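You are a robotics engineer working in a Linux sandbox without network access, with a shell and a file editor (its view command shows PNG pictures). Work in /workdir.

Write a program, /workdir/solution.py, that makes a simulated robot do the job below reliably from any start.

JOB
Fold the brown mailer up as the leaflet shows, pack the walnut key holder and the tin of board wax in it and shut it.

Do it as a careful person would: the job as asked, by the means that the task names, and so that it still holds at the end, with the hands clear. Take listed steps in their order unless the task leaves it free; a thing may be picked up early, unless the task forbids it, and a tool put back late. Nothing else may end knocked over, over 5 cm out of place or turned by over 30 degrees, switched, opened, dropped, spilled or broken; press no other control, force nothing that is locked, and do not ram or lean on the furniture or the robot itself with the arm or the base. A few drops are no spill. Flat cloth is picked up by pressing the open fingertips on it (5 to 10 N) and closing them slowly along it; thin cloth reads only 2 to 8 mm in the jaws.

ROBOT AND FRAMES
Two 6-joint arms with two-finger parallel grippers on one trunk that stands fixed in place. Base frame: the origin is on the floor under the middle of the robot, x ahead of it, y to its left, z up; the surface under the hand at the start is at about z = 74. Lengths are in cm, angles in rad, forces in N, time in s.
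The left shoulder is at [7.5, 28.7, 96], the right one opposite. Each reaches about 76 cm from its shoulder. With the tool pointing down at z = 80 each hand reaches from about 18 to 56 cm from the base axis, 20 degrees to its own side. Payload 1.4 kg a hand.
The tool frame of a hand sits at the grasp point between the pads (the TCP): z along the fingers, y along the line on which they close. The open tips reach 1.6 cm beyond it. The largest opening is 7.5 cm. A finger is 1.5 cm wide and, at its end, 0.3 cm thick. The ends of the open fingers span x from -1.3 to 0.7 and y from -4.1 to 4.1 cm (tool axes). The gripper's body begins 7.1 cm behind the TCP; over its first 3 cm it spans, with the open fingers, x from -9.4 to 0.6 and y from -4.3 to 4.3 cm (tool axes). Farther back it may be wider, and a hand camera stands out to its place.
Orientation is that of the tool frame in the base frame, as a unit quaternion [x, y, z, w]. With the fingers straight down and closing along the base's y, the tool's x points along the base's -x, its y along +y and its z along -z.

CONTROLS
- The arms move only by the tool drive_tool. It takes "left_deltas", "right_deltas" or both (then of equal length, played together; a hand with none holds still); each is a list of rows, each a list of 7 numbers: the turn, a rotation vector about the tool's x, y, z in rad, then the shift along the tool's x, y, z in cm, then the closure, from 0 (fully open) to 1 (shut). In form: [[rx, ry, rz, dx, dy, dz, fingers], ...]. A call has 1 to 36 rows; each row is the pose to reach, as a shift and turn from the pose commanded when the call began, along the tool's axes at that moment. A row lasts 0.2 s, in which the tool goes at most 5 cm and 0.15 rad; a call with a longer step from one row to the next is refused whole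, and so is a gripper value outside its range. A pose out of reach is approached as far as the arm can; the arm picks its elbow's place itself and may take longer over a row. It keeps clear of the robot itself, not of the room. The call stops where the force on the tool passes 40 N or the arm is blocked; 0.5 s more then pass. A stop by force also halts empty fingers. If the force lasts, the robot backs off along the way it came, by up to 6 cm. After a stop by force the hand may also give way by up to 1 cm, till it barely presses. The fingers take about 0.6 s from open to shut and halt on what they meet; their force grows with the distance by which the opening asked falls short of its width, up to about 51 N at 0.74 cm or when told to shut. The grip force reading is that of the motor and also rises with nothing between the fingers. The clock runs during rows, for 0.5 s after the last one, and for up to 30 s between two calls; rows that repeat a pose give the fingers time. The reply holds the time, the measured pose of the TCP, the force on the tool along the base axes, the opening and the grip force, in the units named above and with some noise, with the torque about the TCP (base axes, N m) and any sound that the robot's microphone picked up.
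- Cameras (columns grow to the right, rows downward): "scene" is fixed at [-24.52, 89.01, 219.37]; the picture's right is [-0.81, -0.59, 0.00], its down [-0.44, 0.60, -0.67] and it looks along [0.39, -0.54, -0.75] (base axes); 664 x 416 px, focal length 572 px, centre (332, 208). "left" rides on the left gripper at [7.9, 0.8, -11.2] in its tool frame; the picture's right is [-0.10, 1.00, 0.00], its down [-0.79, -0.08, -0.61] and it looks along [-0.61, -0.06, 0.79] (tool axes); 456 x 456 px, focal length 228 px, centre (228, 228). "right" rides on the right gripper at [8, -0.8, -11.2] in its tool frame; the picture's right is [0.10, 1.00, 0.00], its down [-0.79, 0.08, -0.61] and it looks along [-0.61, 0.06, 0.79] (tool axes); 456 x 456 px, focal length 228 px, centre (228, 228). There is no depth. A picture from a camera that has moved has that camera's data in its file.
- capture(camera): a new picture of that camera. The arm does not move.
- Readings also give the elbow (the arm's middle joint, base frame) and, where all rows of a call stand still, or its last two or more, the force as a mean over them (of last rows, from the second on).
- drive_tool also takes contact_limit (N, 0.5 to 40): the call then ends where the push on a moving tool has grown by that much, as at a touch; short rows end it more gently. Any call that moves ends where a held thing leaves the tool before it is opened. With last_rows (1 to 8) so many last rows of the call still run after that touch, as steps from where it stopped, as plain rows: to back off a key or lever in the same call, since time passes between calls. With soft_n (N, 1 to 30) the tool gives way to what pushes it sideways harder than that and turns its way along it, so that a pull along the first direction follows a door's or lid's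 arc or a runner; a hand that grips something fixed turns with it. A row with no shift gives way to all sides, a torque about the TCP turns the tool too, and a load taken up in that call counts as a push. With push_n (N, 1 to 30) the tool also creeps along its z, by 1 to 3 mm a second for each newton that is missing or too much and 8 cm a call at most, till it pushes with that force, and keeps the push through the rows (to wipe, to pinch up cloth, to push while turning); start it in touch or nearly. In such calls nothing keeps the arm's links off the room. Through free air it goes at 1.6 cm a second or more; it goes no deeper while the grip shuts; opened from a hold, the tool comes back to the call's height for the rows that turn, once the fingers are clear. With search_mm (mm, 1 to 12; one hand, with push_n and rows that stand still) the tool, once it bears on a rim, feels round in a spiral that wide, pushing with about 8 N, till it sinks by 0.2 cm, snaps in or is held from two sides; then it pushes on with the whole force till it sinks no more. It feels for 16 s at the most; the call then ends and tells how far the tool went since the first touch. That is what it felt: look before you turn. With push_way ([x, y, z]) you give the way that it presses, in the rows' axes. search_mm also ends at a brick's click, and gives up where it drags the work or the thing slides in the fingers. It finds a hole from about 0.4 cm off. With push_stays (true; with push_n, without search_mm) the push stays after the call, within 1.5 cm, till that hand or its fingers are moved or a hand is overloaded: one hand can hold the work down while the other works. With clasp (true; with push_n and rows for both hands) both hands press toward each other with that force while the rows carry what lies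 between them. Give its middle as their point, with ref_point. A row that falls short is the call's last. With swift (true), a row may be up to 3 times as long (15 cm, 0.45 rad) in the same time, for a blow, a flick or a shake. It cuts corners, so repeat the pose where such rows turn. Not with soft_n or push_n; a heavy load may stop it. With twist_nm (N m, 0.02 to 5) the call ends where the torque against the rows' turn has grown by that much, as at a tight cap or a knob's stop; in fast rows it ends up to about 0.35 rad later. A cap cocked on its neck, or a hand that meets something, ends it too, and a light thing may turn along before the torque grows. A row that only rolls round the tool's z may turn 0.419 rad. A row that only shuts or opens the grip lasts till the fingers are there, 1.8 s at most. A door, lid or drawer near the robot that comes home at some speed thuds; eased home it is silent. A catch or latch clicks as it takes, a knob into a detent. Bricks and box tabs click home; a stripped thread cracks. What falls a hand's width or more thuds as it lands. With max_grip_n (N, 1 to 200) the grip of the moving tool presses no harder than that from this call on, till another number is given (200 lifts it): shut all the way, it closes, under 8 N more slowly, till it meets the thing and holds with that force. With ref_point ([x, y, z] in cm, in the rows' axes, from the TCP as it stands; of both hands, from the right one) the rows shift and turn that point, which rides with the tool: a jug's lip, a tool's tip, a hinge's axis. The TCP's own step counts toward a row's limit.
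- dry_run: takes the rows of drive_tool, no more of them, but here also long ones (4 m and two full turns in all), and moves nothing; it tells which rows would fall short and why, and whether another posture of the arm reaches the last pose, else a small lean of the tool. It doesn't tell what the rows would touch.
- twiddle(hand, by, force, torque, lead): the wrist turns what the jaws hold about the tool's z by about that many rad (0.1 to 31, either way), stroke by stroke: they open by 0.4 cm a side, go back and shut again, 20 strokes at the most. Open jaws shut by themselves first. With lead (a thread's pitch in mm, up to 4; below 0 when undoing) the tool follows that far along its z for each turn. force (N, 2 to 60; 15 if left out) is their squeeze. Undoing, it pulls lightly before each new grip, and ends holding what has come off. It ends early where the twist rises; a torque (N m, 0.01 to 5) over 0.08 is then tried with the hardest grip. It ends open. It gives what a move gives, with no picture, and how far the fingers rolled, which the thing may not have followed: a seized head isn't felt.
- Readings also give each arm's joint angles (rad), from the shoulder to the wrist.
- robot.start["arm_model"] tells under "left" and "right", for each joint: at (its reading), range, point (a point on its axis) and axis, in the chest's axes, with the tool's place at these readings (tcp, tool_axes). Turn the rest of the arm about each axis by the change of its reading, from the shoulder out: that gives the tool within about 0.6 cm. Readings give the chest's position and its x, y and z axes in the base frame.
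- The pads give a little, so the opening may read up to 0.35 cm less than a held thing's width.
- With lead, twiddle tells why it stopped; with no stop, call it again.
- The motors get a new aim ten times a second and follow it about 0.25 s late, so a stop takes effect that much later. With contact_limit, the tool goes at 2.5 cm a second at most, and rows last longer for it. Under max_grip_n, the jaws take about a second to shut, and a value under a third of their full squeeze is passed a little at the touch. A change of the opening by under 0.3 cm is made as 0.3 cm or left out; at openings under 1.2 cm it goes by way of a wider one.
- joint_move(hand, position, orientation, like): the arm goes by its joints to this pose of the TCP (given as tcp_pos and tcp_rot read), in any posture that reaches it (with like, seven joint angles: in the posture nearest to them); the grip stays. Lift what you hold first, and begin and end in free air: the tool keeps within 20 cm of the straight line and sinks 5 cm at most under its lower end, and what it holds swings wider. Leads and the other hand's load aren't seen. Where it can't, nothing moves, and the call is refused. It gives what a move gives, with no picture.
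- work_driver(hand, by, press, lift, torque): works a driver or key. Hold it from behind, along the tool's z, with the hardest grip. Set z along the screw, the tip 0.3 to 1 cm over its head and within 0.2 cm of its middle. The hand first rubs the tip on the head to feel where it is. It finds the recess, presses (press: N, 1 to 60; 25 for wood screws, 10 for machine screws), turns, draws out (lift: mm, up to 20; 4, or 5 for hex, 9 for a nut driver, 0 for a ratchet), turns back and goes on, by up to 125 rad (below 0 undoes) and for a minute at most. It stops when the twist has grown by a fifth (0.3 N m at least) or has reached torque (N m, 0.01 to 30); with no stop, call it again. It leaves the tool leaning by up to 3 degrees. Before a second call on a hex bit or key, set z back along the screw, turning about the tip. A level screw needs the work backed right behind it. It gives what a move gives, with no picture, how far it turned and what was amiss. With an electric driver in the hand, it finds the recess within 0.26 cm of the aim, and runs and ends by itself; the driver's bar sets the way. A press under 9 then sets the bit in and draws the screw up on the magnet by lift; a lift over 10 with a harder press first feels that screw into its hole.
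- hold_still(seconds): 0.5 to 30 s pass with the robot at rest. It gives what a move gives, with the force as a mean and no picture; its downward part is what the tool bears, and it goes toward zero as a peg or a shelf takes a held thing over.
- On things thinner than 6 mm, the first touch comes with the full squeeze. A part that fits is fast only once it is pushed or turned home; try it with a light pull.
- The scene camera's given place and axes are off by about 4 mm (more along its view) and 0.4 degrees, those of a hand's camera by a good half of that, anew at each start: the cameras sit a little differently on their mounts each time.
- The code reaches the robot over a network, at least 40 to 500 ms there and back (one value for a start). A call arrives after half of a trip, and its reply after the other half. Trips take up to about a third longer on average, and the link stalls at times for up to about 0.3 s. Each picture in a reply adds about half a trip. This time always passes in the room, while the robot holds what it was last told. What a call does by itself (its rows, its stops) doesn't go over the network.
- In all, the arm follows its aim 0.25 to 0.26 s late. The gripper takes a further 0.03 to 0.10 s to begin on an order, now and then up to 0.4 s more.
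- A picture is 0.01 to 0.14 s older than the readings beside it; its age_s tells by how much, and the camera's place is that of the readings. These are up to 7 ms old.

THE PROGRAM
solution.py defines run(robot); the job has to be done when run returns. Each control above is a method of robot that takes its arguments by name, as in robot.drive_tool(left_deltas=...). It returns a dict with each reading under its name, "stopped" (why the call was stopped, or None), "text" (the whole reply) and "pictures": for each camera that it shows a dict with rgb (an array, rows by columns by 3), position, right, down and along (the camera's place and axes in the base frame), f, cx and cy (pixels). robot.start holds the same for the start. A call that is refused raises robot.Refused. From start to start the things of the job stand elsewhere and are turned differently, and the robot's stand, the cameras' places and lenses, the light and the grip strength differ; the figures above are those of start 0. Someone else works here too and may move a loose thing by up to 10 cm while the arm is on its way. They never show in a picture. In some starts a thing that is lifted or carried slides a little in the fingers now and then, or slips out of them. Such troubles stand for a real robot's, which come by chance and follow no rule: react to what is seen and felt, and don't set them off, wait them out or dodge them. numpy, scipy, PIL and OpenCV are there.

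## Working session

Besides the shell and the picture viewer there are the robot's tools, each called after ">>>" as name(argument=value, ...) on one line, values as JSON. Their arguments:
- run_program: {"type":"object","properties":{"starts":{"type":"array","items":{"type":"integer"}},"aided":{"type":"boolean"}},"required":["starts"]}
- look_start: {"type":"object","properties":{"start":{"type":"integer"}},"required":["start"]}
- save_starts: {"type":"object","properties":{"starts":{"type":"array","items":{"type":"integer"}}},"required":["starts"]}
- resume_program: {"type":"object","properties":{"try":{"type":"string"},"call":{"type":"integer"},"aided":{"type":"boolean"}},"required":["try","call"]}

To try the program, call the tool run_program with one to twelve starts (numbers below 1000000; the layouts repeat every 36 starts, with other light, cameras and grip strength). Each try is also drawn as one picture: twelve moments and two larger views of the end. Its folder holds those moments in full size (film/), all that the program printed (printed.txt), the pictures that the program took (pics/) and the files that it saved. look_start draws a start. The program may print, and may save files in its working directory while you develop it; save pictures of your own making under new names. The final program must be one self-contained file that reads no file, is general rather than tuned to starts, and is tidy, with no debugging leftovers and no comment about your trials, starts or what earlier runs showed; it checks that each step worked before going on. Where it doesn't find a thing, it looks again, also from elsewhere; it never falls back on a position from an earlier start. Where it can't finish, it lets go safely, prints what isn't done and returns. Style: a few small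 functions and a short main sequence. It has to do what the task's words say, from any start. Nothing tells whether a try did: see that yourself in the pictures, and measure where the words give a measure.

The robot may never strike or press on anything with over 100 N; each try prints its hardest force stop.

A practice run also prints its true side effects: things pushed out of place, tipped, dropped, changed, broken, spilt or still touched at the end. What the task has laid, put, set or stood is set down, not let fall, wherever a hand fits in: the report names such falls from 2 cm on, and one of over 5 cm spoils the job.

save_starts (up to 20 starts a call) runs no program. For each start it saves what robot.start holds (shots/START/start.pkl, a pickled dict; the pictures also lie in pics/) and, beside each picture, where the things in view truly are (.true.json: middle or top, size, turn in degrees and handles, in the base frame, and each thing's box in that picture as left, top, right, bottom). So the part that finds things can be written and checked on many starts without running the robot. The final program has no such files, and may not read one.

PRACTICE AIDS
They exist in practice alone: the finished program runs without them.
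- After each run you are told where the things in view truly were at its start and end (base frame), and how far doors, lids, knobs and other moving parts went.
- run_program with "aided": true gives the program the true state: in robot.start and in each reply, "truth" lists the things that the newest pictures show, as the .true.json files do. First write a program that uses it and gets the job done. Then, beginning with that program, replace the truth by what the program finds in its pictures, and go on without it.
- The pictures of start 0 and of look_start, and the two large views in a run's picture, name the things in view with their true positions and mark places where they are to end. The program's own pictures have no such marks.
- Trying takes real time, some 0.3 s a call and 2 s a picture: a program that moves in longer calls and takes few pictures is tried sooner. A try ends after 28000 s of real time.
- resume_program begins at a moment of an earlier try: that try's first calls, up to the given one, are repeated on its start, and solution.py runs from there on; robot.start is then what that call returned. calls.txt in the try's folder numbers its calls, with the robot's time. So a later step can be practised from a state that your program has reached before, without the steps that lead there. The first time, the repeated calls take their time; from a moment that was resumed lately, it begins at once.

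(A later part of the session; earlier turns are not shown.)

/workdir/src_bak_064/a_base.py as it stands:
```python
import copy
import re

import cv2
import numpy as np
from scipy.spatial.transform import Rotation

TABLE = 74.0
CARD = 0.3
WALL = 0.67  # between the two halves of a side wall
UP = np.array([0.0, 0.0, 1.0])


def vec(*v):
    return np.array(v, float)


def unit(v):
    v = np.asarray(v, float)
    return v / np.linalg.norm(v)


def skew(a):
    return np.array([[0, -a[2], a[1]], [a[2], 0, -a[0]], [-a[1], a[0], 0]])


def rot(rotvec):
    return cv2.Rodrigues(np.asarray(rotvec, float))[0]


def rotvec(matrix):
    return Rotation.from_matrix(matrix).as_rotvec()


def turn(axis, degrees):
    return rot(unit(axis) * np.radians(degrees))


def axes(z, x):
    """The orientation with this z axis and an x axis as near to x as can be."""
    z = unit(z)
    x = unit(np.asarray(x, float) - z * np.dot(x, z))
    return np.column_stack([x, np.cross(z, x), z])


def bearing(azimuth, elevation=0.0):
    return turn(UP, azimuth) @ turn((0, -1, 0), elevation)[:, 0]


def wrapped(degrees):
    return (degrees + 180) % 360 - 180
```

```bash
cd /workdir && cat src/a_base.py src/b_model.py src/c_vision.py
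```

```text
import copy
import re
from collections import Counter
from contextlib import suppress
from itertools import product

import cv2
import numpy as np
from scipy.spatial.transform import Rotation

TABLE = 74.0
CARD = 0.3
WALL = 0.67  # between the two halves of a side wall
MIDDLE = 6.0  # the y at which both hands work well over the box
UP = np.array([0.0, 0.0, 1.0])


def vec(*v):
    return np.array(v, float)


def unit(v):
    v = np.asarray(v, float)
    return v / np.linalg.norm(v)


def skew(a):
    return np.array([[0, -a[2], a[1]], [a[2], 0, -a[0]], [-a[1], a[0], 0]])


def rot(rotvec):
    return cv2.Rodrigues(np.asarray(rotvec, float))[0]


def rotvec(matrix):
    return Rotation.from_matrix(matrix).as_rotvec()


def turn(axis, degrees):
    return rot(unit(axis) * np.radians(degrees))


def axes(z, x):
    """The orientation with this z axis and an x axis as near to x as can be."""
    z = unit(z)
    x = unit(np.asarray(x, float) - z * np.dot(x, z))
    return np.column_stack([x, np.cross(z, x), z])


def bearing(azimuth, elevation=0.0):
    return turn(UP, azimuth) @ turn((0, -1, 0), elevation)[:, 0]


def wrapped(degrees):
    return (degrees + 180) % 360 - 180


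# The mailer, laid flat: u to the right, v toward the lid, from the middle of its floor.
def both_sides(half):
    return half + [(-u, v) for u, v in half[::-1]]


def flat_panels():
    """name: (parent, a point of the crease, the way from the crease into the panel, outline)"""
    notch = [(np.sin(a), -12.2 + np.cos(a)) for a in np.radians([15, 45, 70, 90])]
    panels = {
        'floor': (None, None, None, both_sides([(9.82, -5.9), (9.82, 5.9)])),
        'front': ('floor', (0, -5.9), (0, -1), both_sides(notch + [(9.48, -12.2), (9.48, -5.9)])),
        'back': ('floor', (0, 5.9), (0, 1), both_sides([(9.48, 5.9), (9.48, 12.19)])),
        'lid': ('back', (0, 12.19), (0, 1), both_sides([(8.68, 12.19), (8.68, 23.64)])),
        'tuck': ('lid', (0, 23.64), (0, 1), both_sides([(8.33, 23.64), (8.33, 27.4), (7.65, 28.7), (6.3, 29.25)])),
    }
    ear = [(9.48, 6.25), (14.6, 6.25), (15.0, 6.65), (15.0, 10.45), (12.5, 11.77), (9.48, 12.0)]
    tabs = [(22.9, -4), (23.15, -4), (23.15, -2), (22.9, -2), (22.9, 2), (23.15, 2), (23.15, 4), (22.9, 4)]
    sided = {
        'front ear': ('front', 9.48, [(u, -v) for u, v in ear]),
        'back ear': ('back', 9.48, ear),
        'outer': ('floor', 9.82, [(9.82, -6.03), (16.13, -6.03), (16.13, 6.03), (9.82, 6.03)]),
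        'top': ('outer', 16.13, [(16.13, -5.6), (16.8, -5.6), (16.8, 5.6), (16.13, 5.6)]),
        'inner': ('top', 16.8, [(16.8, -5.6), (22.9, -5.35)] + tabs + [(22.9, 5.35), (16.8, 5.6)]),
        'wing': ('lid', 8.68, [(8.68, 12.35), (10.6, 13.1), (12.6, 14.85), (14.15, 17.2), (14.15, 20.95), (8.68, 22.95)]),
    }
    for side in (1, -1):
        for name, (parent, crease, outline) in sided.items():
            parent = parent if parent in panels else (parent, side)
            panels[name, side] = (parent, (side * crease, 0), (side, 0), [(side * u, v) for u, v in outline])
    return panels


PANELS = flat_panels()
NAMES = list(PANELS)
SLOTS = [[(s * u, c + v) for u, v in ((8.97, -1.2), (8.97, 1.2), (9.33, 1.2), (9.33, -1.2))] for s in (1, -1) for c in (3, -3)]
GRID, GRID_CORNER = 20, vec(-25, -14)


def panel_map():
    grid = np.full((45 * GRID, 50 * GRID), -1, np.int32)
    for index, outline in [(i, p[3]) for i, p in enumerate(PANELS.values())] + [(-1, s) for s in SLOTS]:
        cv2.fillPoly(grid, [np.int32((outline - GRID_CORNER) * GRID * 16)], index, shift=4)
    return grid


PANEL_MAP = panel_map()


def panel_at(flat):
    cell = np.clip(np.round((flat[..., :2] - GRID_CORNER) * GRID), 0, vec(*PANEL_MAP.shape[::-1]) - 1).astype(int)
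    return PANEL_MAP[cell[..., 1], cell[..., 0]]


def edge_samples(step=0.4):
    """Points along all panels' outlines: panel, flat place, outward normal, and whether on a crease."""
    rows = []
    for index, outline in [(i, p[3]) for i, p in enumerate(PANELS.values())] + [(0, s) for s in SLOTS]:
        for a, b in zip(np.array(outline), np.roll(outline, -1, 0)):
            count = int(np.linalg.norm(b - a) / step)
            for k in range(count):
                point, normal = a + (b - a) * (k + 0.5) / count, unit(b - a)[::-1] * (1, -1)
                if panel_at(point + 0.1 * normal) == index:
                    normal = -normal
                beyond = panel_at(point + 0.1 * normal)
                if beyond < index:
                    rows.append((index, *point, 0, *normal, 0, beyond >= 0))
    rows = np.array(rows)
    return rows[:, 0].astype(int), rows[:, 1:4], rows[:, 4:7], rows[:, 7] > 0


EDGE_PANEL, EDGE_POINT, EDGE_NORMAL, EDGE_CREASE = edge_samples()


def panel_poses(angles):
    """Each panel's turn and shift from flat, in the floor's frame, at these crease angles (degrees)."""
    turns, shifts = [np.eye(3)], [np.zeros(3)]
    for (parent, point, way, _), angle in list(zip(PANELS.values(), angles))[1:]:
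        i, point, bend = NAMES.index(parent), vec(*point, 0), turn(np.cross(vec(*way, 0), UP), angle)
        turns.append(turns[i] @ bend)
        shifts.append(shifts[i] + turns[i] @ (point - bend @ point))
    return np.array(turns), np.array(shifts)


def first_hit(poses, eye, rays):
    """The panel that each ray meets first (-1: none), and how many ray lengths away."""
    turns, shifts = poses
    origin = np.einsum('pji,pj->pi', turns, eye - shifts)[:, None]
    way = np.einsum('pji,nj->pni', turns, rays)
    reach = -origin[..., 2] / np.where(np.abs(way[..., 2]) < 1e-9, 1e-9, way[..., 2])
    hit = (panel_at(origin + way * reach[..., None]) == np.arange(len(turns))[:, None]) & (reach > 0)
    reach = np.where(hit, reach, np.inf)
    return np.where(hit.any(0), reach.argmin(0), -1), reach.min(0)


class View:
    """A picture and the pose of the camera that took it."""

    def __init__(self, picture):
        self.rgb = cv2.GaussianBlur(picture['rgb'].astype(np.float32), (0, 0), 0.7)
        self.eye, self.axes = camera_pose(picture)
        self.focal, self.centre = picture['f'], vec(picture['cx'], picture['cy']) - 0.5
        red, green, blue = np.moveaxis(self.rgb, 2, 0)
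        chroma = (red - blue) / (red + blue + 8)
        tan = (chroma > 0.16) & (green > 0.7 * red)
        card = np.median(chroma[tan]) if tan.sum() > 500 else 0.28
        table = np.median(chroma[chroma < -0.06]) if (chroma < -0.06).sum() > 500 else card - 0.5
        self.tan = (chroma - table) / (card - table)
        self.light = np.log(red + green + blue + 12)

    def project(self, points):
        local = (points - self.eye) @ self.axes
        return self.centre + self.focal * local[..., :2] / np.maximum(local[..., 2:], 0.5), local[..., 2]

    def rays(self, pixels):
        return np.concatenate([(pixels - self.centre) / self.focal, np.ones_like(pixels[..., :1])], -1) @ self.axes.T

    @staticmethod
    def sample(image, pixels):
        return cv2.remap(image, pixels.astype(np.float32), None, cv2.INTER_LINEAR, borderValue=(np.nan,) * 3)


def fingertip_pixel(view, guess):
    """The top of the dark finger near this pixel, or None where it doesn't stand out."""
    corner = np.int32(guess) - (12, 10)
    patch = np.exp(cv2.resize(view.light[corner[1]:corner[1] + 28, corner[0]:corner[0] + 25], None, fx=4, fy=4, interpolation=cv2.INTER_CUBIC))
    finger, ground = np.percentile(patch[-24:], 20), np.median(patch[:40])
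    rows, columns = np.nonzero(patch < (finger + ground) / 2)
    if ground > 1.4 * finger and rows.min() > 2:
        return corner + (vec(columns[rows < rows.min() + 12].mean(), rows.min()) - 1.5) / 4


def camera_pose(picture):
    return vec(*picture['position']), Rotation.from_matrix(np.column_stack([picture[k] for k in ('right', 'down', 'along')])).as_matrix()


def carriers():
    """For each panel, which creases carry it."""
    table = np.eye(len(NAMES), dtype=bool)
    for i, name in enumerate(NAMES[1:], 1):
        table[i] |= table[NAMES.index(PANELS[name][0])]
    return table[:, 1:]


CARRIERS = carriers()


class Mailer:
    """Where the mailer's floor is and how far each crease is bent."""

    def __init__(self, x, y, yaw):
        self.place, self.axes, self.angles = vec(x, y, TABLE + CARD / 2), turn(UP, yaw), np.zeros(len(NAMES))

    def at(self, *point):
        return self.place + self.axes @ vec(*point)

    def way(self, *direction):
        return self.axes @ vec(*direction)

    def poses(self):
        turns, shifts = panel_poses(self.angles)
        return self.axes @ turns, self.place + shifts @ self.axes.T

    def __getitem__(self, name):
        return self.angles[NAMES.index(name)]

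    @property
    def yaw(self):
        return np.degrees(np.arctan2(self.axes[1, 0], self.axes[0, 0]))

    def frame(self, name):
        """The turn and shift that bring a panel from its flat place to where it is."""
        return [part[NAMES.index(name)] for part in self.poses()]

    def on(self, name, *flat):
        spin, shift = self.frame(name)
        return spin @ vec(*flat) + shift

    def moved(self, shift=0.0, spin=np.eye(3), about=None):
        other, about = copy.copy(self), self.place if about is None else about
        other.place, other.axes = about + spin @ (self.place - about) + shift, spin @ self.axes
        return other

    def bent(self, name, angle):
        other = copy.copy(self)
        other.angles = np.where(np.arange(len(NAMES)) == NAMES.index(name), angle, self.angles)
        return other

    def hinge(self, name):
        """A point of a panel's crease, and the axis about which it folds."""
        _, point, way, _ = PANELS[name]
        return self.on(name, *point, 0), self.frame(name)[0] @ np.cross(vec(*way, 0), UP)

    def hung(self, name, angle):
        """With a crease bent to this angle by a swing of the floor, not of the panel."""
        point, axis = self.hinge(name)
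        return self.bent(name, angle).moved(spin=turn(axis, self[name] - angle), about=point)

    def laid(self, *pose):
        """Flat on the table, where it is or at this x, y and yaw."""
        other = Mailer(*(pose or (*self.place[:2], self.yaw)))
        other.angles = self.angles
        return other

    def shift(self, step):
        self.place, self.axes = self.place + step[:3], rot(step[3:6]) @ self.axes
        self.angles = self.angles + np.degrees(np.r_[0, step[6:]])

    def edges(self, view, margin=-4):
        """The outline points that the view should show: place, pixel, outward pixel normal, panel, card behind."""
        turns, shifts = poses = self.poses()
        frames = turns[EDGE_PANEL]
        points = np.einsum('nij,nj->ni', frames, EDGE_POINT) + shifts[EDGE_PANEL]
        outward, face = np.einsum('nij,nj->ni', frames, EDGE_NORMAL), frames[:, :, 2]
        sight = points - view.eye
        across = np.cross(sight, np.cross(face, outward))
        across *= np.sign(np.sum(across * outward, 1))[:, None] / np.linalg.norm(across, axis=1)[:, None]
        rim = points + CARD / 2 * face * np.sign(np.sum(across * face, 1))[:, None]
        pixels, depth = view.project(rim)
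        along = view.project(rim + 0.01 * np.cross(face, outward))[0] - pixels
        normals = along[:, ::-1] * (1, -1) / (np.linalg.norm(along, axis=1)[:, None] + 1e-12)
        normals *= np.sign(np.sum(normals * (view.project(rim + 0.01 * across)[0] - pixels), 1))[:, None]
        seen = (~EDGE_CREASE | (np.abs(self.angles[EDGE_PANEL]) > 40)) & (depth > 3) & (pixels > -margin).all(1) & (pixels < vec(*view.tan.shape[::-1]) - 1 + margin).all(1)
        keep = np.flatnonzero(seen)
        reach = first_hit(poses, view.eye, sight[keep] - 0.1 * outward[keep])[1]
        keep = keep[reach > 1 - 0.4 / depth[keep]]
        behind = first_hit(poses, view.eye, view.rays(pixels[keep] + 2 * normals[keep]))[0] >= 0
        return rim[keep], pixels[keep], normals[keep], EDGE_PANEL[keep], behind

    def support(self, view):
        """How well the view bears this outline out."""
        _, pixels, normals, _, behind = self.edges(view)
        if not len(pixels):
            return 0
        plain = np.abs(view.sample(view.tan, (pixels - 3 * normals)[None])[0] - 0.5) > 0.22
        return np.sum(edge_scores(view, pixels, normals, behind, 5).max(1).clip(0, 1) * np.where(behind, 0.5, 1) - 0.2 * plain)

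    def flanks(self, view, width, margin=-4):
        """Points just inside and just outside of the mailer's silhouette."""
        points, pixels, normals, _, behind = self.edges(view, margin)
        depth = view.project(points)[1][:, None]
        return [(view.eye + depth * view.rays(pixels + side * normals * np.maximum(width * view.focal / depth, 2.5)))[~behind] for side in (-1, 1)]

    def agreement(self, view):
        """How many points of the silhouette the view bears out, and how many it contradicts."""
        inner, outer = self.flanks(view, 0.25)
        if not len(inner):
            return vec(0, 0)
        inside, outside = (view.sample(view.tan, view.project(points)[0][None])[0] for points in (inner, outer))
        x, y, _ = (view.eye + (outer - view.eye) * (TABLE - view.eye[2]) / np.minimum(outer[:, 2:] - view.eye[2], -0.01)).T
        return vec(np.sum((inside > 0.7) & (outside < 0.33)), np.sum((inside < 0.33) | ((outside > 0.8) & (np.abs(x - 58) < 24) & (np.abs(y) < 52))))

    def sought(self, views, reach, spin, step):
        """The mailer, shifted and turned on the table to where the views show its silhouette."""
        offsets = np.arange(-reach, reach + step, step)
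        shifts = np.stack(np.meshgrid(offsets, offsets, 0), -1).reshape(-1, 1, 3)
        spins, flanks, scores = np.arange(-spin, spin + 1, 3 * step), [self.flanks(view, 0.8 * step, 400) for view in views], []
        for degrees in spins:
            scores.append(np.zeros(len(shifts)))
            for view, sides in zip(views, flanks):
                if len(sides[0]) > 3:
                    inside, outside = (view.sample(view.tan, view.project((points[::3] - self.place) @ turn(UP, -degrees) + self.place + shifts)[0]) for points in sides)
                    scores[-1] += np.sum((inside > 0.7) & (outside < 0.33), 1) - np.sum(inside < 0.33, 1)
        best = np.unravel_index(np.argmax(scores), np.shape(scores))
        return self.moved(shifts[best[1], 0], turn(UP, spins[best[0]]))

    def slopes(self, view, points, normals, panels):
        """How fast the points' pixels move along their normals with the mailer's state, and with the camera's pose."""
        turns, shifts = self.poses()
        local = (points - view.eye) @ view.axes
        grad = np.column_stack([normals, -np.sum(normals * local[:, :2], 1) / local[:, 2]]) * view.focal / local[:, 2:] @ view.axes.T
        creases = list(PANELS.values())[1:]
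        hinge = np.einsum('pij,pj->pi', turns[1:], [vec(*c[1], 0) for c in creases]) + shifts[1:]
        axis = np.einsum('pij,pj->pi', turns[1:], [np.cross(vec(*c[2], 0), UP) for c in creases])
        bend = np.einsum('npi,ni->np', np.cross(axis, points[:, None] - hinge), grad) * CARRIERS[panels]
        return np.hstack([grad, np.cross(points - self.place, grad), bend]), -np.hstack([grad, np.cross(points - view.eye, grad)])


def edge_scores(view, pixels, normals, behind, span):
    """How much each offset along the normals looks like the edge of a panel."""
    spots = pixels[:, None] + np.arange(-span - 3, span + 4)[:, None] * normals[:, None]
    tan, light = view.sample(view.tan, spots), view.sample(view.light, spots)
    inside, outside = tan[:, :-6], np.minimum(tan[:, 6:], tan[:, 5:-1])
    on_table = (tan[:, 2:-4] - tan[:, 4:-2]) * 2.5 * (inside > 0.7) * (outside < 0.33)
    on_card = np.abs(light[:, 2:-4] - light[:, 4:-2]) * 8 * (inside > 0.75) * (tan[:, 6:] > 0.75)
    return np.nan_to_num(np.where(behind[:, None], on_card, on_table)).clip(0)


def best_offsets(scores, spread):
    span = scores.shape[1] // 2
    peak = np.zeros_like(scores)
    peak[:, 1:-1] = np.minimum(scores, 1)[:, 1:-1] * (scores[:, 1:-1] >= np.maximum(scores[:, :-2], scores[:, 2:]))
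    best = (peak * np.exp(-0.5 * (np.arange(-span, span + 1) / spread[:, None]) ** 2)).argmax(1).clip(1, 2 * span - 1)
    rows = np.arange(len(best))
    low, mid, high = (scores[rows, best + k] for k in (-1, 0, 1))
    offset = best - span + 0.5 * (low - high) / np.minimum(low - 2 * mid + high, -1e-6)
    return offset, (peak[rows, best] > 0.3) & (np.abs(offset) < 2.5 * spread)
```

```bash
cd /workdir && cat src/c_wares.py src/d_arm.py
```

```text
CELL_SIZE = 0.2
TOP_VIEW = np.stack(np.meshgrid(np.arange(12, 80, CELL_SIZE), np.arange(-70, 80, CELL_SIZE), TABLE), -1)[:, :, 0]


class TableMap:
    """The table's near edge, and how far each place is from the other edges and from what stands on the table."""

    def __init__(self, views, blank):
        tan = np.array([view.sample(view.tan, view.project(TOP_VIEW)[0]) for view in views])
        top = (np.sum(tan < 0.2, 0) > 0.15 * np.sum(~np.isnan(tan), 0)) | (panel_at((TOP_VIEW - blank.place) @ blank.axes) >= 0)
        self.edge = TOP_VIEW[0, np.argmax(top.mean(0) > 0.45), 0]
        top = cv2.morphologyEx(np.uint8(top | (TOP_VIEW[..., 0] < self.edge + 2)), cv2.MORPH_CLOSE, np.ones((41, 41)))
        self.room = cv2.distanceTransform(top, cv2.DIST_L2, 5) * CELL_SIZE

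    def room_at(self, x, y):
        return self.room[tuple(np.int32((vec(x, y) - TOP_VIEW[0, 0, :2]) / CELL_SIZE)[::-1])]

    def nearest_free(self, wish, room):
        """The place nearest to the wish that has this much room around it."""
        cost = np.linalg.norm(TOP_VIEW[..., :2] - wish, axis=2) + 5 * (room - np.minimum(self.room, TOP_VIEW[..., 0] - self.edge)).clip(0)
        return TOP_VIEW[np.unravel_index(cost.argmin(), cost.shape)]


class Item:
    """A thing to be packed, and where it was seen.

    The hand takes it across its width at one of the leans, of which the first suits the packing.
    It is known by a patch of this size, at this level over the table, that passes the test for its colour."""

    def __init__(self, name, width, leans, size, level, coloured):
        self.name, self.width, self.leans, self.size, self.level, self.coloured = name, width, leans, vec(*size), level, coloured
        self.round, self.place, self.origin, self.yaw, self.packed = size[0] == size[1], None, None, 0.0, False

    def __str__(self):
        return self.name

    def spotted(self, view):
        """Take the item's place from the view, if that shows all of it."""
        red, green, blue = np.moveaxis(np.log(view.rgb + 4), 2, 0)
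        warm, pink = red - blue, red + blue - 2 * green
        table = warm <= np.percentile(warm, 20)
        patch = self.coloured(warm - np.median(warm[table]), pink - np.median(pink[table])).astype(np.float32)
        mask = np.uint8(view.sample(patch, view.project(TOP_VIEW + self.level * UP)[0]) > 0.5)
        mask = cv2.morphologyEx(cv2.morphologyEx(mask, cv2.MORPH_CLOSE, np.ones((7, 7))), cv2.MORPH_OPEN, np.ones((5, 5)))
        for outline in sorted(cv2.findContours(mask, cv2.RETR_EXTERNAL, cv2.CHAIN_APPROX_NONE)[0], key=cv2.contourArea, reverse=True):
            middle, sides, yaw = cv2.minAreaRect(TOP_VIEW[outline[:, 0, 1], outline[:, 0, 0], :2].astype(np.float32))
            excess = np.sort(sides)[::-1] - self.size
            if np.all((excess > -0.7) & (excess < 2.3)) and cv2.contourArea(outline) * CELL_SIZE ** 2 > 0.65 * np.prod(sides):
                self.place, self.yaw = vec(*middle, TABLE), yaw + 90 * (sides[0] < sides[1])
                return True
        return False


def wares():
    """The key holder by its red-brown wood, and the tin by its green label."""
    return (Item('key holder', 4.2, (10, 22, 34, -8, -22), (12, 4.2), 0.9, lambda warm, pink: (warm > 0.35) & (pink > 0.03)),
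            Item('tin', 5.4, (22, 0, -15), (4.7, 4.7), 1.8, lambda warm, pink: (warm < 0.55) & (pink < -0.2)))
JOINTS = [0, 1, 3, 4, 5, 6]
STIFFNESS = vec(8000, 8000, 8000, 1000, 1000, 1000)  # N cm per rad, of the motors
GIVE = vec(0.1, 0.06, 0.06, 0.1, 0.1, 0.1)  # how much more each joint yields than its motor reads
LAG = vec(0.0045, 0.015, 0.009, 0.009, 0.01, 0.008)  # rad by which friction holds each joint back
TIP = vec(0, 0, 1.6)
HAND_CORNERS = vec((8.8, 0, -12), (0, 4.5, -5), (0, -4.5, -5), (-9, 4.5, -6), (-9, -4.5, -6), (-4, 0, -16))
TRUNK = 16.4, 86.7  # x and z of the upper front edge of the plate that bears the arms


class Stuck(Exception):
    """A step can't be done."""


class Hand:
    """One arm: its kinematics, what is known of their errors, and the pose it is aimed at."""

    def __init__(self, start, name):
        model, chest = start['arm_model'][name], vec(*start['chest position'])
        self.name, self.side = name, 1 if name == 'right' else -1
        self.zero, self.limits = np.array(model['at'])[JOINTS], np.array(model['range'])[JOINTS]
        self.pivots, self.hinges = np.array(model['point'])[JOINTS] + chest, np.array([unit(model['axis'][j]) for j in JOINTS])
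        self.home = model['tcp'] + chest, Rotation.from_matrix(np.array(model['tool_axes']).T).as_matrix()
        self.errors = np.zeros(18)  # joint offsets; shift and turn of the camera on its mount; and of the arm's base
        self.errors[16] = -0.014
        self.read(start)
        eye, camera = camera_pose(start['pictures'][name])
        self.mount = self.read_pose[1].T @ (eye - self.read_pose[0]), self.read_pose[1].T @ camera
        self.sent, self.sent_joints, self.play, self.trim = self.read_pose, self.joints, np.zeros(6), np.zeros(6)
        self.aim, self.point, self.push, self.gap = self.true_joints(self.joints), TIP, np.zeros(3), 7.5
        self.hold = None  # the panel in its fingers, and where and how they lie on it
        self.load = None  # or the item

    def read(self, reply):
        self.read_pose = vec(*reply[self.name + '_tcp_pos']), Rotation.from_quat(reply[self.name + '_tcp_rot']).as_matrix()
        self.joints = self.solve(*self.read_pose, np.array(reply[self.name + '_joint angles'])[JOINTS])[0]
        self.width = reply[self.name + '_grip_width']

    def chain(self, joints):
        """The tool's place and axes, and each joint's place and axis."""
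        spin, shift, pivots, hinges = np.eye(3), np.zeros(3), [], []
        for hinge, pivot, angle in zip(self.hinges, self.pivots, joints - self.zero):
            pivots.append(spin @ pivot + shift)
            hinges.append(spin @ hinge)
            bend = rot(hinge * angle)
            spin, shift = spin @ bend, shift + spin @ (pivot - bend @ pivot)
        return spin @ self.home[0] + shift, spin @ self.home[1], np.array(pivots), np.array(hinges)

    def jacobian(self, joints, point=np.zeros(3)):
        place, tool, pivots, hinges = self.chain(joints)
        return np.vstack([np.cross(hinges, place + tool @ point - pivots).T, hinges.T])

    def solve(self, place, tool, joints, margin=-1.0):
        """Joint angles for a tool pose, near the given ones, and by how much it is missed (cm, rad).

        Where a joint would come within the margin of its end, the fingertips keep their place and the tool leans."""
        low, high = self.limits[:, 0] + margin, self.limits[:, 1] - margin
        for _ in range(30):
            at, facing, pivots, hinges = self.chain(joints)
            tip, free = at + facing @ TIP, np.ones(6)
            error, slope = np.r_[place + tool @ TIP - tip, cv2.Rodrigues(tool @ facing.T)[0].ravel()], np.vstack([np.cross(hinges, tip - pivots).T, hinges.T])
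            for _ in range(2):
                weighted = (slope * free).T * vec(1, 1, 1, 16, 16, 16)
                step = np.linalg.solve(weighted @ (slope * free) + 0.02 * np.eye(6), weighted @ error)
                free = free * ~(((joints <= low) & (step < 0)) | ((joints >= high) & (step > 0)))
            joints = np.clip(joints + step * 0.3 / max(0.3, np.abs(step).max()), low, high)
            if np.abs(step).max() < 1e-4:
                break
        return joints, np.linalg.norm(error.reshape(2, 3), axis=1)

    def droop(self, joints):
        """By how much the arm's weight bends its joints beyond the readings."""
        place, tool, pivots, hinges = self.chain(joints)
        weights = [(2, pivots[1:3].mean(0), 13), (3, pivots[2:4].mean(0), 10), (4, pivots[3:5].mean(0), 4.5), (6, place + tool @ vec(-4, 0, -10), 10)]
        torque = sum(-weight * np.cross(hinges, middle - pivots)[:, 2] * (np.arange(6) < count) for count, middle, weight in weights)
        return GIVE * torque / STIFFNESS

    def true_joints(self, joints):
        return joints + self.errors[:6] + self.droop(joints)

    def placed(self, joints):
        """The tool's true pose at these true joint angles."""
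        (place, tool), base = self.chain(joints)[:2], rot(self.errors[15:])
        return self.pivots[1] + self.errors[12:15] + base @ (place - self.pivots[1]), base @ tool

    def reach(self, place, tool, joints):
        """The true joint angles for a true pose of the tool, and whether the arm gets there or nearly."""
        base = rot(-self.errors[15:])
        joints, miss = self.solve(self.pivots[1] + base @ (place - self.errors[12:15] - self.pivots[1]), base @ tool, joints, 0.07)
        return joints, bool(np.all(miss < (0.5, 0.3)))

    def posture(self, at, tool, point=TIP):
        """The joint angles that bring a point of the tool to a pose, or None where there are none."""
        found = [self.reach(at - tool @ vec(*point), tool, vec(0.5, 0.8, 1.2, 0.8, 1.57, roll)) for roll in (0.0, 1.5, -1.5)]
        return min((joints for joints, reached in found if reached), key=lambda joints: np.abs(self.placed(joints)[1] - tool).sum(), default=None)

    def fits(self, at, tool, slack):
        """Whether the fingertips get to a pose, leaning by no more than the slack, with the hand clear of the trunk."""
        joints = self.posture(at, tool)
        if joints is None or joints[2] < 0.3:
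            return False
        place, facing = self.placed(joints)
        x, _, z = (place + HAND_CORNERS @ facing.T).T
        return np.linalg.norm(rotvec(facing @ tool.T)) < slack and np.hypot((x - TRUNK[0]).clip(0), (z - TRUNK[1]).clip(0)).min() > 3.2

    def actual(self, joints):
        """The true joint angles at these readings, under the present command."""
        return self.true_joints(joints) - GIVE * (self.sent_joints - joints)

    def pose(self, point=None):
        """Where a point of the tool truly is, and the tool's axes."""
        place, tool = self.placed(self.actual(self.joints))
        return place + tool @ (self.point if point is None else point), tool

    def aimed(self, point=None):
        place, tool = self.placed(self.aim)
        return place + tool @ (self.point if point is None else point), tool

    def force(self):
        """The force with which the tool's point presses, judged by how far the joints lag."""
        slope = self.jacobian(self.joints, self.point)[:3].T / (LAG * STIFFNESS)[:, None]
        return np.linalg.lstsq(slope, (self.sent_joints - self.trim - self.joints) / LAG, rcond=None)[0]

    def camera(self, joints):
        """The camera's true pose at these readings, and how it changes with the errors."""
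        joints, offset = self.actual(joints), self.mount[0] + self.errors[6:9]
        place, tool = self.placed(joints)
        eye, by_base = place + tool @ offset, np.eye(6)
        by_base[:3, 3:] = skew(self.pivots[1] - eye)
        return eye, tool @ rot(self.errors[9:12]) @ self.mount[1], np.hstack([self.jacobian(joints, offset), np.kron(np.eye(2), tool), by_base])

    def command(self, joints, push):
        """The joint angles to ask for, so that the arm truly gets to these and presses with this force."""
        self.play = np.clip(self.play + (joints - self.aim) / 0.002, -1, 1)
        self.aim, self.push = joints, push
        torque = self.jacobian(joints, self.point)[:3].T @ push
        return 2 * joints - self.true_joints(joints) + (torque / STIFFNESS + 0.8 * LAG * self.play) * (1 + GIVE) + self.trim

    def plan(self, steps, speed):
        """Rows of (joint angles, gap) through the steps: dicts with any of at, tool, point, gap, push, rows, joints."""
        rows = []
        for step in steps:
            self.point, self.gap = vec(*step.get('point', self.point)), step.get('gap', self.gap)
            (place, tool), joints, push = self.aimed(), self.aim, self.push
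            if 'joints' in step:
                way = [joints + (step['joints'] - joints) * k for k in shares(np.abs(step['joints'] - joints).max() / 0.04 / speed)]
            else:
                shift, spin = step.get('at', place) - place, rotvec(step.get('tool', tool) @ tool.T)
                way = []
                for k in shares(max(np.linalg.norm(shift) / speed, np.linalg.norm(spin) * 25 / speed, step.get('rows', 1))):
                    facing = rot(spin * k) @ tool
                    joints, reached = self.reach(place + shift * k - facing @ self.point, facing, joints)
                    if not reached:
                        raise Stuck(f'the {self.name} hand does not reach {np.round(place + shift * k, 1)} {joints}')
                    way.append(joints)
            more = vec(*step.get('push', (0, 0, 0))) - push
            rows += [(self.command(q, push + more * k), self.gap) for q, k in zip(way, shares(len(way)))]
        return self.spaced(rows)

    def spaced(self, rows):
        """The rows, with more put between those that are too far apart."""
        spaced, last = [], self.sent_joints
        for joints, gap in rows:
            change = self.jacobian((joints + last) / 2) @ (joints - last)
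            parts = shares(max(np.linalg.norm(change[:3]) / 4.4, np.linalg.norm(change[3:]) / 0.13))
            spaced += [(last + (joints - last) * k, gap) for k in parts]
            last = joints
        return spaced

    def deltas(self, rows):
        place, tool = self.sent
        poses = [self.chain(joints)[:2] for joints, _ in rows]
        self.sent, self.sent_joints = poses[-1], rows[-1][0]
        return [np.r_[rotvec(tool.T @ facing), tool.T @ (at - place), np.clip(1 - gap / 7.5, 0, 1)].tolist() for (at, facing), (_, gap) in zip(poses, rows)]

    def resumed(self, rows):
        """The rows that are left, to go on with them from where the arm was stopped."""
        rows = rows or [(self.sent_joints, self.gap)]
        self.sent, self.sent_joints = self.read_pose, self.joints
        return self.spaced(rows)

    def forget_aim(self):
        self.sent, self.sent_joints, self.aim, self.push = self.read_pose, self.joints, self.true_joints(self.joints), np.zeros(3)


def shares(count):
    count = max(1, int(np.ceil(count)))
    return np.arange(1, count + 1) / count
```

```bash
cd /workdir && cat src/e_cell.py src/f_moves.py
```

```text
STATE = {'mailer': slice(0, 22), 'left': slice(22, 40), 'right': slice(40, 58), 'scene': slice(58, 64)}
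ARM_DOUBT = [0.012, 0.012, 0.012, 0.025, 0.025, 0.06] + [0.25] * 3 + [0.003] * 3 + [0.7, 0.4, 0.2, 0.002, 0.006, 0.002]
PICTURE_DOUBT = vec(0.06, 0.06, 0.06, 0.003, 0.003, 0.003)


class Cell:
    """The robot, and what its pictures have told of the mailer and of its own errors."""

    def __init__(self, robot):
        self.robot = robot
        self.hands = {name: Hand(robot.start, name) for name in ('left', 'right')}
        self.left, self.right = self.hands.values()
        self.scene_errors, self.mailer, self.table = np.zeros(6), Mailer(0, 0, 0), None
        self.wares = dict(zip(self.hands.values(), wares()))
        self.bench = vec(42, 8)  # where the mailer is worked on
        self.keeps = 0.68  # the share of a hard bend that the creases keep
        self.doubt = np.diag(np.r_[np.full(22, 1e-4), ARM_DOUBT, ARM_DOUBT, [0.5] * 3, [0.007] * 3] ** 2)

    def other(self, hand):
        return self.left if hand is self.right else self.right

    def benched(self, yaw, ahead=0.0, y=None):
        """The mailer laid at the working place, or farther ahead, or at another y."""
        return self.mailer.laid(self.bench[0] + ahead, self.bench[1] if y is None else y, yaw)

    def move(self, steps, speed=3.0, **options):
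        """Take each hand of the dict through its steps, all at the same time."""
        plans = {hand: hand.plan(way, speed) for hand, way in steps.items()}
        plans = {hand: rows + rows[-1:] * 2 for hand, rows in plans.items()}
        while plans:
            count = min(max(map(len, plans.values())), 36)
            deltas = {hand.name + '_deltas': hand.deltas((rows + rows[-1:] * count)[:count]) for hand, rows in plans.items()}
            reply = self.robot.drive_tool(**deltas, **options)
            for hand in self.hands.values():
                hand.read(reply)
            let_slip = re.search(r'row (\d+) \((\w+) hand\): the held thing left', reply['stopped'] or '')
            if let_slip and not self.hands[let_slip[2]].hold:
                plans = {hand: hand.resumed(plans.get(hand, [])[int(let_slip[1]):]) for hand in self.hands.values()}
            elif reply['stopped'] or 'out of reach' in reply['text']:
                for hand in self.hands.values():
                    hand.forget_aim()
                raise Stuck(reply['stopped'] or [line for line in reply['text'].split('\n') if 'out of reach' in line][0])
            else:
                plans = {hand: rows[count:] for hand, rows in plans.items() if rows[count:]}

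    def settle(self, hand, rounds=2, near=0.08):
        """Make up for what friction and weight leave between a free hand and its aim."""
        for _ in range(rounds):
            miss = hand.aim - hand.actual(hand.joints)
            if np.linalg.norm(hand.jacobian(hand.aim, hand.point)[:3] @ miss) < near:
                break
            hand.trim = hand.trim + miss
            self.move({hand: [{}]})

    def unsure(self, place=0.0, yaw=0.0, lift=0.0, creases={}, hung={}):
        """Admit that the mailer may have moved, its creases have bent, or its floor has swung about them (cm, degrees)."""
        spread = np.zeros(len(self.doubt))
        spread[:6] = place, place, lift, lift / 8, lift / 8, np.radians(yaw)
        for name, degrees in creases.items():
            spread[5 + NAMES.index(name)] = np.radians(degrees)
        self.doubt += np.diag(spread ** 2)
        for name, degrees in hung.items():
            (point, axis), way = self.mailer.hinge(name), np.zeros(len(self.doubt))
            way[:6], way[5 + NAMES.index(name)] = np.r_[np.cross(axis, point - self.mailer.place), -axis], 1
            self.doubt += np.outer(way, way) * np.radians(degrees) ** 2

    def picture(self, camera):
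        """A new view, with a function that gives its camera's true pose by what is known of the errors."""
        view = View(self.robot.capture(camera=camera)['pictures'][camera])
        eye, facing = view.eye, view.axes
        if camera == 'scene':
            view.locate = lambda: (eye + self.scene_errors[:3], rot(self.scene_errors[3:]) @ facing, np.eye(6))
        else:
            hand = self.hands[camera]
            tool = facing @ hand.mount[1].T
            joints = hand.solve(eye - tool @ hand.mount[0], tool, hand.joints)[0]
            view.locate = lambda: hand.camera(joints)
        view.camera, (view.eye, view.axes, _) = camera, view.locate()
        return view

    def correct(self, step):
        self.mailer.shift(step[STATE['mailer']])
        self.scene_errors += step[STATE['scene']]
        for name, hand in self.hands.items():
            hand.errors = hand.errors + step[STATE[name]]

    def fit(self, views, rounds=(30, 20, 12, 8, 5, 3, 2, 2)):
        """Correct the mailer and the cameras, within their doubts, till its outline lies on the views' edges."""
        size = len(self.doubt)
        doubt = np.diag(np.r_[np.zeros(size), np.tile(PICTURE_DOUBT ** 2, len(views))])
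        doubt[:size, :size] = self.doubt
        prior, moved = np.linalg.inv(doubt), np.zeros(len(doubt))
        for limit in rounds:
            slopes, offsets = [np.zeros((0, len(doubt)))], [[]]
            for view, own in zip(views, np.arange(size, len(doubt)).reshape(-1, 6)):
                eye, facing, by_errors = view.locate()
                view.eye, view.axes = eye + moved[own[:3]], rot(moved[own[3:]]) @ facing
                points, pixels, normals, panels, behind = self.mailer.edges(view)
                if len(points):
                    rows = np.zeros((len(points), len(doubt)))
                    rows[:, STATE['mailer']], rows[:, own] = self.mailer.slopes(view, points, normals, panels)
                    rows[:, STATE[view.camera]] = rows[:, own] @ by_errors
                    spread = np.clip(1.5 * np.sqrt(np.sum(rows @ doubt * rows, 1)), 2, limit)
                    offset, found = best_offsets(edge_scores(view, pixels, normals, behind, 2 * limit), spread)
                    slopes.append(rows[found])
                    offsets.append(offset[found])
            slopes, offsets, step = np.vstack(slopes), np.concatenate(offsets), np.zeros(len(doubt))
            for scale in np.geomspace(limit, max(limit / 6, 0.6), 6):
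                weighted = slopes.T * (0.15 / scale ** 2 / (1 + ((offsets - slopes @ step) / scale) ** 2) ** 2)
                step = np.linalg.solve(weighted @ slopes + prior, weighted @ offsets - prior @ moved)
            self.correct(step)
            moved += step
        self.doubt = np.linalg.inv(weighted @ slopes + prior)[:size, :size]
        return np.sum(np.abs(offsets - slopes @ step) < 1.2)

    def find_fingertips(self, view):
        """Learn how a hand's camera sits on its mount from where it shows the open fingertips."""
        hand = self.hands[view.camera]
        for side in (1, -1):
            sight = vec(0.52, side * (hand.width / 2 + 0.23), 1.57) - hand.mount[0] - hand.errors[6:9]
            facing = rot(hand.errors[9:12]) @ hand.mount[1]
            x, y, depth = sight @ facing
            guess = view.centre + view.focal * vec(x, y) / depth
            seen = fingertip_pixel(view, guess)
            grad, slope = view.focal / depth * vec((1, 0, -x / depth), (0, 1, -y / depth)) @ facing.T, np.zeros((2, len(self.doubt)))
            slope[:, STATE[hand.name]][:, 6:12] = np.hstack([-grad, grad @ skew(sight)])
            sureness = np.linalg.inv(slope @ self.doubt @ slope.T + 0.6 * np.eye(2))
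            if seen is not None and (seen - guess) @ sureness @ (seen - guess) < 12:
                gain = self.doubt @ slope.T @ sureness
                self.correct(gain @ (seen - guess))
                self.doubt -= gain @ slope @ self.doubt

    def scan(self, views, expected, creases, hung):
        """Set each very doubtful crease to the angle that the views bear out best; the largest change."""
        before = self.mailer.angles
        for change, doubts in ((Mailer.hung, hung), (Mailer.bent, creases)):
            for name in [name for name in doubts if doubts[name] > 6]:
                angles = np.r_[self.mailer[name], expected[name] + np.arange(-2.5 * doubts[name], 2.5 * doubts[name] + 1, 3)]
                guesses = [change(self.mailer, name, angle) for angle in angles]
                self.mailer = guesses[np.argmax([sum(map(guess.support, views)) for guess in guesses] - 0.5 * ((angles - expected[name]) / doubts[name]) ** 2)]
        return np.abs(self.mailer.angles - before).max()

    def match(self, views, place, yaw, lift, creases, hung):
        """Fit the mailer to the views; how well it then agrees with them."""
        expected, doubt = self.mailer.moved(), self.doubt
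        for again in range(3):
            if self.scan(views, expected, creases, hung) < 4 and again:
                break
            self.doubt = doubt.copy()
            self.unsure(place, yaw, lift, *({name: min(degrees, 6) for name, degrees in doubts.items()} for doubts in (creases, hung)))
            self.fit(views)
        agreed, denied = self.verdict = sum(map(self.mailer.agreement, views))
        return agreed / (agreed + denied + 8)

    def belief(self):
        return self.mailer.moved(), self.doubt.copy(), self.scene_errors.copy(), self.left.errors, self.right.errors

    def believe(self, belief):
        self.mailer, self.doubt, self.scene_errors, self.left.errors, self.right.errors = copy.deepcopy(belief)

    def best_match(self, views, guesses, *doubts):
        """Fit the mailer from one guess after the other, till it agrees well with the views."""
        expected, tried = self.belief(), []
        for guess in guesses:
            self.believe(expected)
            self.mailer = guess(self.mailer)
            tried.append((self.match(views, *doubts), self.belief()))
            if tried[-1][0] > 0.72:
                return
        share, best = max(tried, key=lambda one: one[0])
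        self.believe(best if share > 0.5 else expected)
        if share <= 0.5:
            raise Stuck('the mailer is not to be seen where it should be')

    def search(self, views):
        """Find the mailer anywhere on the table, however it is turned."""
        guesses = [lambda mailer, some=some: mailer.laid(42, 6, 0).sought(some, 26, 180, 2).sought(some, 2, 6, 1) for some in [views] + [[view] for view in views]]
        self.best_match(views, guesses, 2.5, 5, 0.05, {}, {})

    def look(self, place=0.5, yaw=1.5, lift=0.05, creases={}, hung={}):
        """Find the mailer in new pictures: near where it should be, else farther off, with the scene camera too."""
        views, expected = [self.picture(camera) for camera in self.hands], self.belief()
        if self.match(views, place, yaw, lift, creases, hung) <= 0.72:
            views.append(self.picture('scene'))
            self.believe(expected)
            guesses = [lambda mailer, far=far: mailer.sought(views, *far, 1) for far in ((0, 0), (4, 18), (12, 45))]
            self.best_match(views, guesses, 1, 3, max(lift, 0.3), {**dict.fromkeys(NAMES[1:], 3), **creases}, hung)
        if np.linalg.norm(self.mailer.place - expected[0].place) > 2.5 + 2 * place and not any(hand.hold for hand in self.hands.values()):
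            raise Stuck('the mailer has moved')
        return views
FOLD_GIVES = 17  # degrees that a crease bends without keeping any of it
FOLD_SPRING = 0.0175  # N cm per degree, for each cm of a crease


def rest_angle(cell, bent):
    return cell.keeps * (bent - FOLD_GIVES)


def bend_for(cell, rest):
    return FOLD_GIVES + rest / cell.keeps


def sweep(first, last, step=10):
    return first + (last - first) * shares(abs(last - first) / step)


def face_grip(panel, side, u, v, heading, camera):
    """A hold on a panel by its faces, given as for the right side of the flat mailer.

    The fingertips lie at u, v and point along the heading; the camera stands at +90 or -90 degrees to it."""
    mirror = vec(side, 1, 1)
    return panel, vec(u, v, 0) * mirror, axes(bearing(heading) * mirror, bearing(heading + camera) * mirror)


def hold_pose(mailer, hold):
    spin, shift = mailer.frame(hold[0])
    return dict(at=spin @ hold[1] + shift, tool=spin @ hold[2], point=TIP)


def backed(pose, distance):
    return dict(pose, at=pose['at'] - distance * pose['tool'][:, 2])


def swing(hand, pose, gap):
    """A step by the joints to a pose."""
    joints = hand.posture(pose['at'], pose['tool'], pose.get('point', TIP))
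    if joints is None:
        raise Stuck(f'the {hand.name} hand does not reach {np.round(pose["at"], 1)}')
    return dict(joints=joints, point=pose.get('point', TIP), gap=gap)


def lookout(hand, target, azimuth=105, elevation=38, distance=42):
    """A step to a pose at the hand's own side from which its camera sees the target clear of the fingers."""
    azimuth *= -hand.side
    tool = axes(-bearing(azimuth, elevation + 15), bearing(azimuth))
    return swing(hand, dict(at=target + distance * bearing(azimuth, elevation), tool=tool, point=hand.mount[0]), 7.5)


def stand_by(cell, *hands):
    cell.move({hand: [lookout(hand, cell.mailer.at(0, 0, 3))] for hand in hands})


def shut(cell, hand, panel, **doubts):
    """Close the fingers on a panel and note how they hold it."""
    cell.move({hand: [dict(gap=0, point=TIP, rows=4)]}, max_grip_n=200)
    if hand.width < 0.12:
        raise Stuck(f'the {hand.name} hand missed the {panel}')
    cell.look(**{'creases': {panel: 5}, **doubts})
    note_hold(cell, hand, panel)


def note_hold(cell, hand, panel):
    (spin, shift), (at, tool) = cell.mailer.frame(panel), hand.pose(TIP)
    spot, facing = spin.T @ (at - shift) * (1, 1, 0) + WALL / 2 * (panel[0] == 'outer') * UP, spin.T @ tool * vec(1, 1, 0)[:, None]
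    hand.hold = panel, spot, axes(facing[:, 2], facing[:, 0])


def fork(cell, hand, hold, gap=3.5, run_up=5.0):
    """Bring the open fingers round a panel."""
    pose = hold_pose(cell.mailer, hold)
    cell.move({hand: [swing(hand, dict(pose, at=backed(pose, run_up + 1)['at'] + 3 * UP), gap), backed(pose, run_up)]}, max_grip_n=200)
    cell.look(creases={hold[0]: 2})
    cell.move({hand: [hold_pose(cell.mailer, hold)]}, 1.5)
    cell.settle(hand, 1, 0.2)


def take(cell, hand, hold):
    fork(cell, hand, hold)
    shut(cell, hand, hold[0])


def carry(cell, states, press=0.0, speed=2.0):
    """Move what the hands hold as it moves through these states of the mailer."""
    cell.move({hand: [dict(hold_pose(state, hand.hold), push=-press * UP) for state in states] for hand in cell.hands.values() if hand.hold}, speed)
    cell.mailer = states[-1].moved()


def let_go(cell, hand, gap=3.5, back=7.0):
    at, tool = hand.pose(TIP)
    hand.hold = None
    cell.move({hand: [dict(at=at, tool=tool, point=TIP, rows=2), dict(gap=gap, rows=3), dict(at=at - back * tool[:, 2])]}, 2.0)
    hand.trim = np.zeros(6)


def between(first, last):
    """States of the mailer that lead from one to another."""
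    spin, bend = rotvec(last.axes @ first.axes.T), last.angles - first.angles
    states = []
    for k in shares(max(np.linalg.norm(spin) / 0.15, np.abs(bend).max() / 10)):
        states.append(first.moved((last.place - first.place) * k, rot(spin * k)))
        states[-1].angles = first.angles + bend * k
    return states


def set_down(cell, goal):
    """Carry the mailer, just off the table, to a place on it."""
    lifted = cell.mailer.moved(1.5 * UP)
    carry(cell, [lifted] + between(lifted, goal.moved(1.5 * UP)) + [goal])


def slanted(mailer, side, azimuth, lean, roll=0):
    """A tool that leans from the vertical toward the azimuth (as for the right side), its camera on that side too."""
    mirror = vec(side, 1, 1)
    return mailer.axes @ axes(-bearing(azimuth, 90 - lean) * mirror, bearing(azimuth, -lean) * mirror) @ turn(UP, side * roll)


def behind_panel(cell, state, panel, spot, tool, length, rest):
    """The step that sets the shut fingertips on a panel's outer face and bears its crease's spring."""
    normal, (point, axis) = state.frame(panel)[0][:, 2], state.hinge(panel)
    touch = state.on(panel, *spot, 0)
    force = length * FOLD_SPRING * max(state[panel] - max(rest, rest_angle(cell, state[panel])), 0) / np.linalg.norm(np.cross(axis, touch - point))
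    return dict(at=touch - normal * (CARD / 2 + np.abs(normal @ tool) @ (0.6, 0.3, 0)), tool=tool, point=TIP, push=force * normal)


def approach(cell, hand, pose, gap, distance=8, aside=0):
    """Swing to a place back from a pose, and go in along the fingers."""
    far = backed(pose, distance)
    cell.move({hand: [swing(hand, dict(far, at=far['at'] + cell.mailer.way(2 * hand.side, -aside, 1)), gap), far, backed(pose, 2)]}, max_grip_n=200)


def press_home(cell, hand, step, way, most=22):
    """Press harder till the fingertips have come as far along the way as the step asks."""
    for _ in range(3):
        miss = step['at'] - hand.pose()[0]
        if miss @ way < 0.25 or np.linalg.norm(hand.push) > most:
            break
        cell.move({hand: [dict(push=hand.push + 3.5 * miss * min(1, 2 / np.linalg.norm(miss)), rows=2)]})


def push_over(cell, hand, panel, length, way, goal, limit=165, others={}):
    """Bend a crease with the shut fingertips, so far that it comes to rest near the goal.

    The way gives, for some angles of the crease, the spot to push on and the tool's slant, as for the right side."""
    most = min(bend_for(cell, goal), limit)
    for _ in range(4):
        start, rest = cell.mailer, cell.mailer[panel]

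        def step(angle):
            u, v, *slant = [np.interp(angle, list(way), part) for part in zip(*way.values())]
            return behind_panel(cell, start.bent(panel, angle), panel, (hand.side * u, v), slanted(start, hand.side, *slant), length, rest)

        if rest > goal - 7:
            return
        sprung = max(rest, rest_angle(cell, most))
        approach(cell, hand, step(rest - 26), 0, aside=8 * (PANELS[panel][1][1] >= 0 and PANELS[panel][0] != 'front'))
        there, back = [step(a) for a in sweep(rest - 36, most)], [step(a) for a in sweep(most, sprung - 15, 20)]
        cell.move({hand: there}, 1.5)
        press_home(cell, hand, there[-1], start.bent(panel, most).frame(panel)[0][:, 2])
        cell.move({hand: back + [backed(back[-1], 7)]}, 1.5)
        cell.mailer = start.bent(panel, (rest + 2 * sprung) / 3)
        cell.look(0.3, 1.5, creases={PANELS[panel][0]: 7, panel: max((sprung - rest) / 3, 7), **others})
        cell.note('rest')
        most = min(most + np.clip((goal - cell.mailer[panel]) / cell.keeps, 0, 15), limit + 12)
    if cell.mailer[panel] < goal - 12:
        raise Stuck(f'the {panel} does not stay bent')
```

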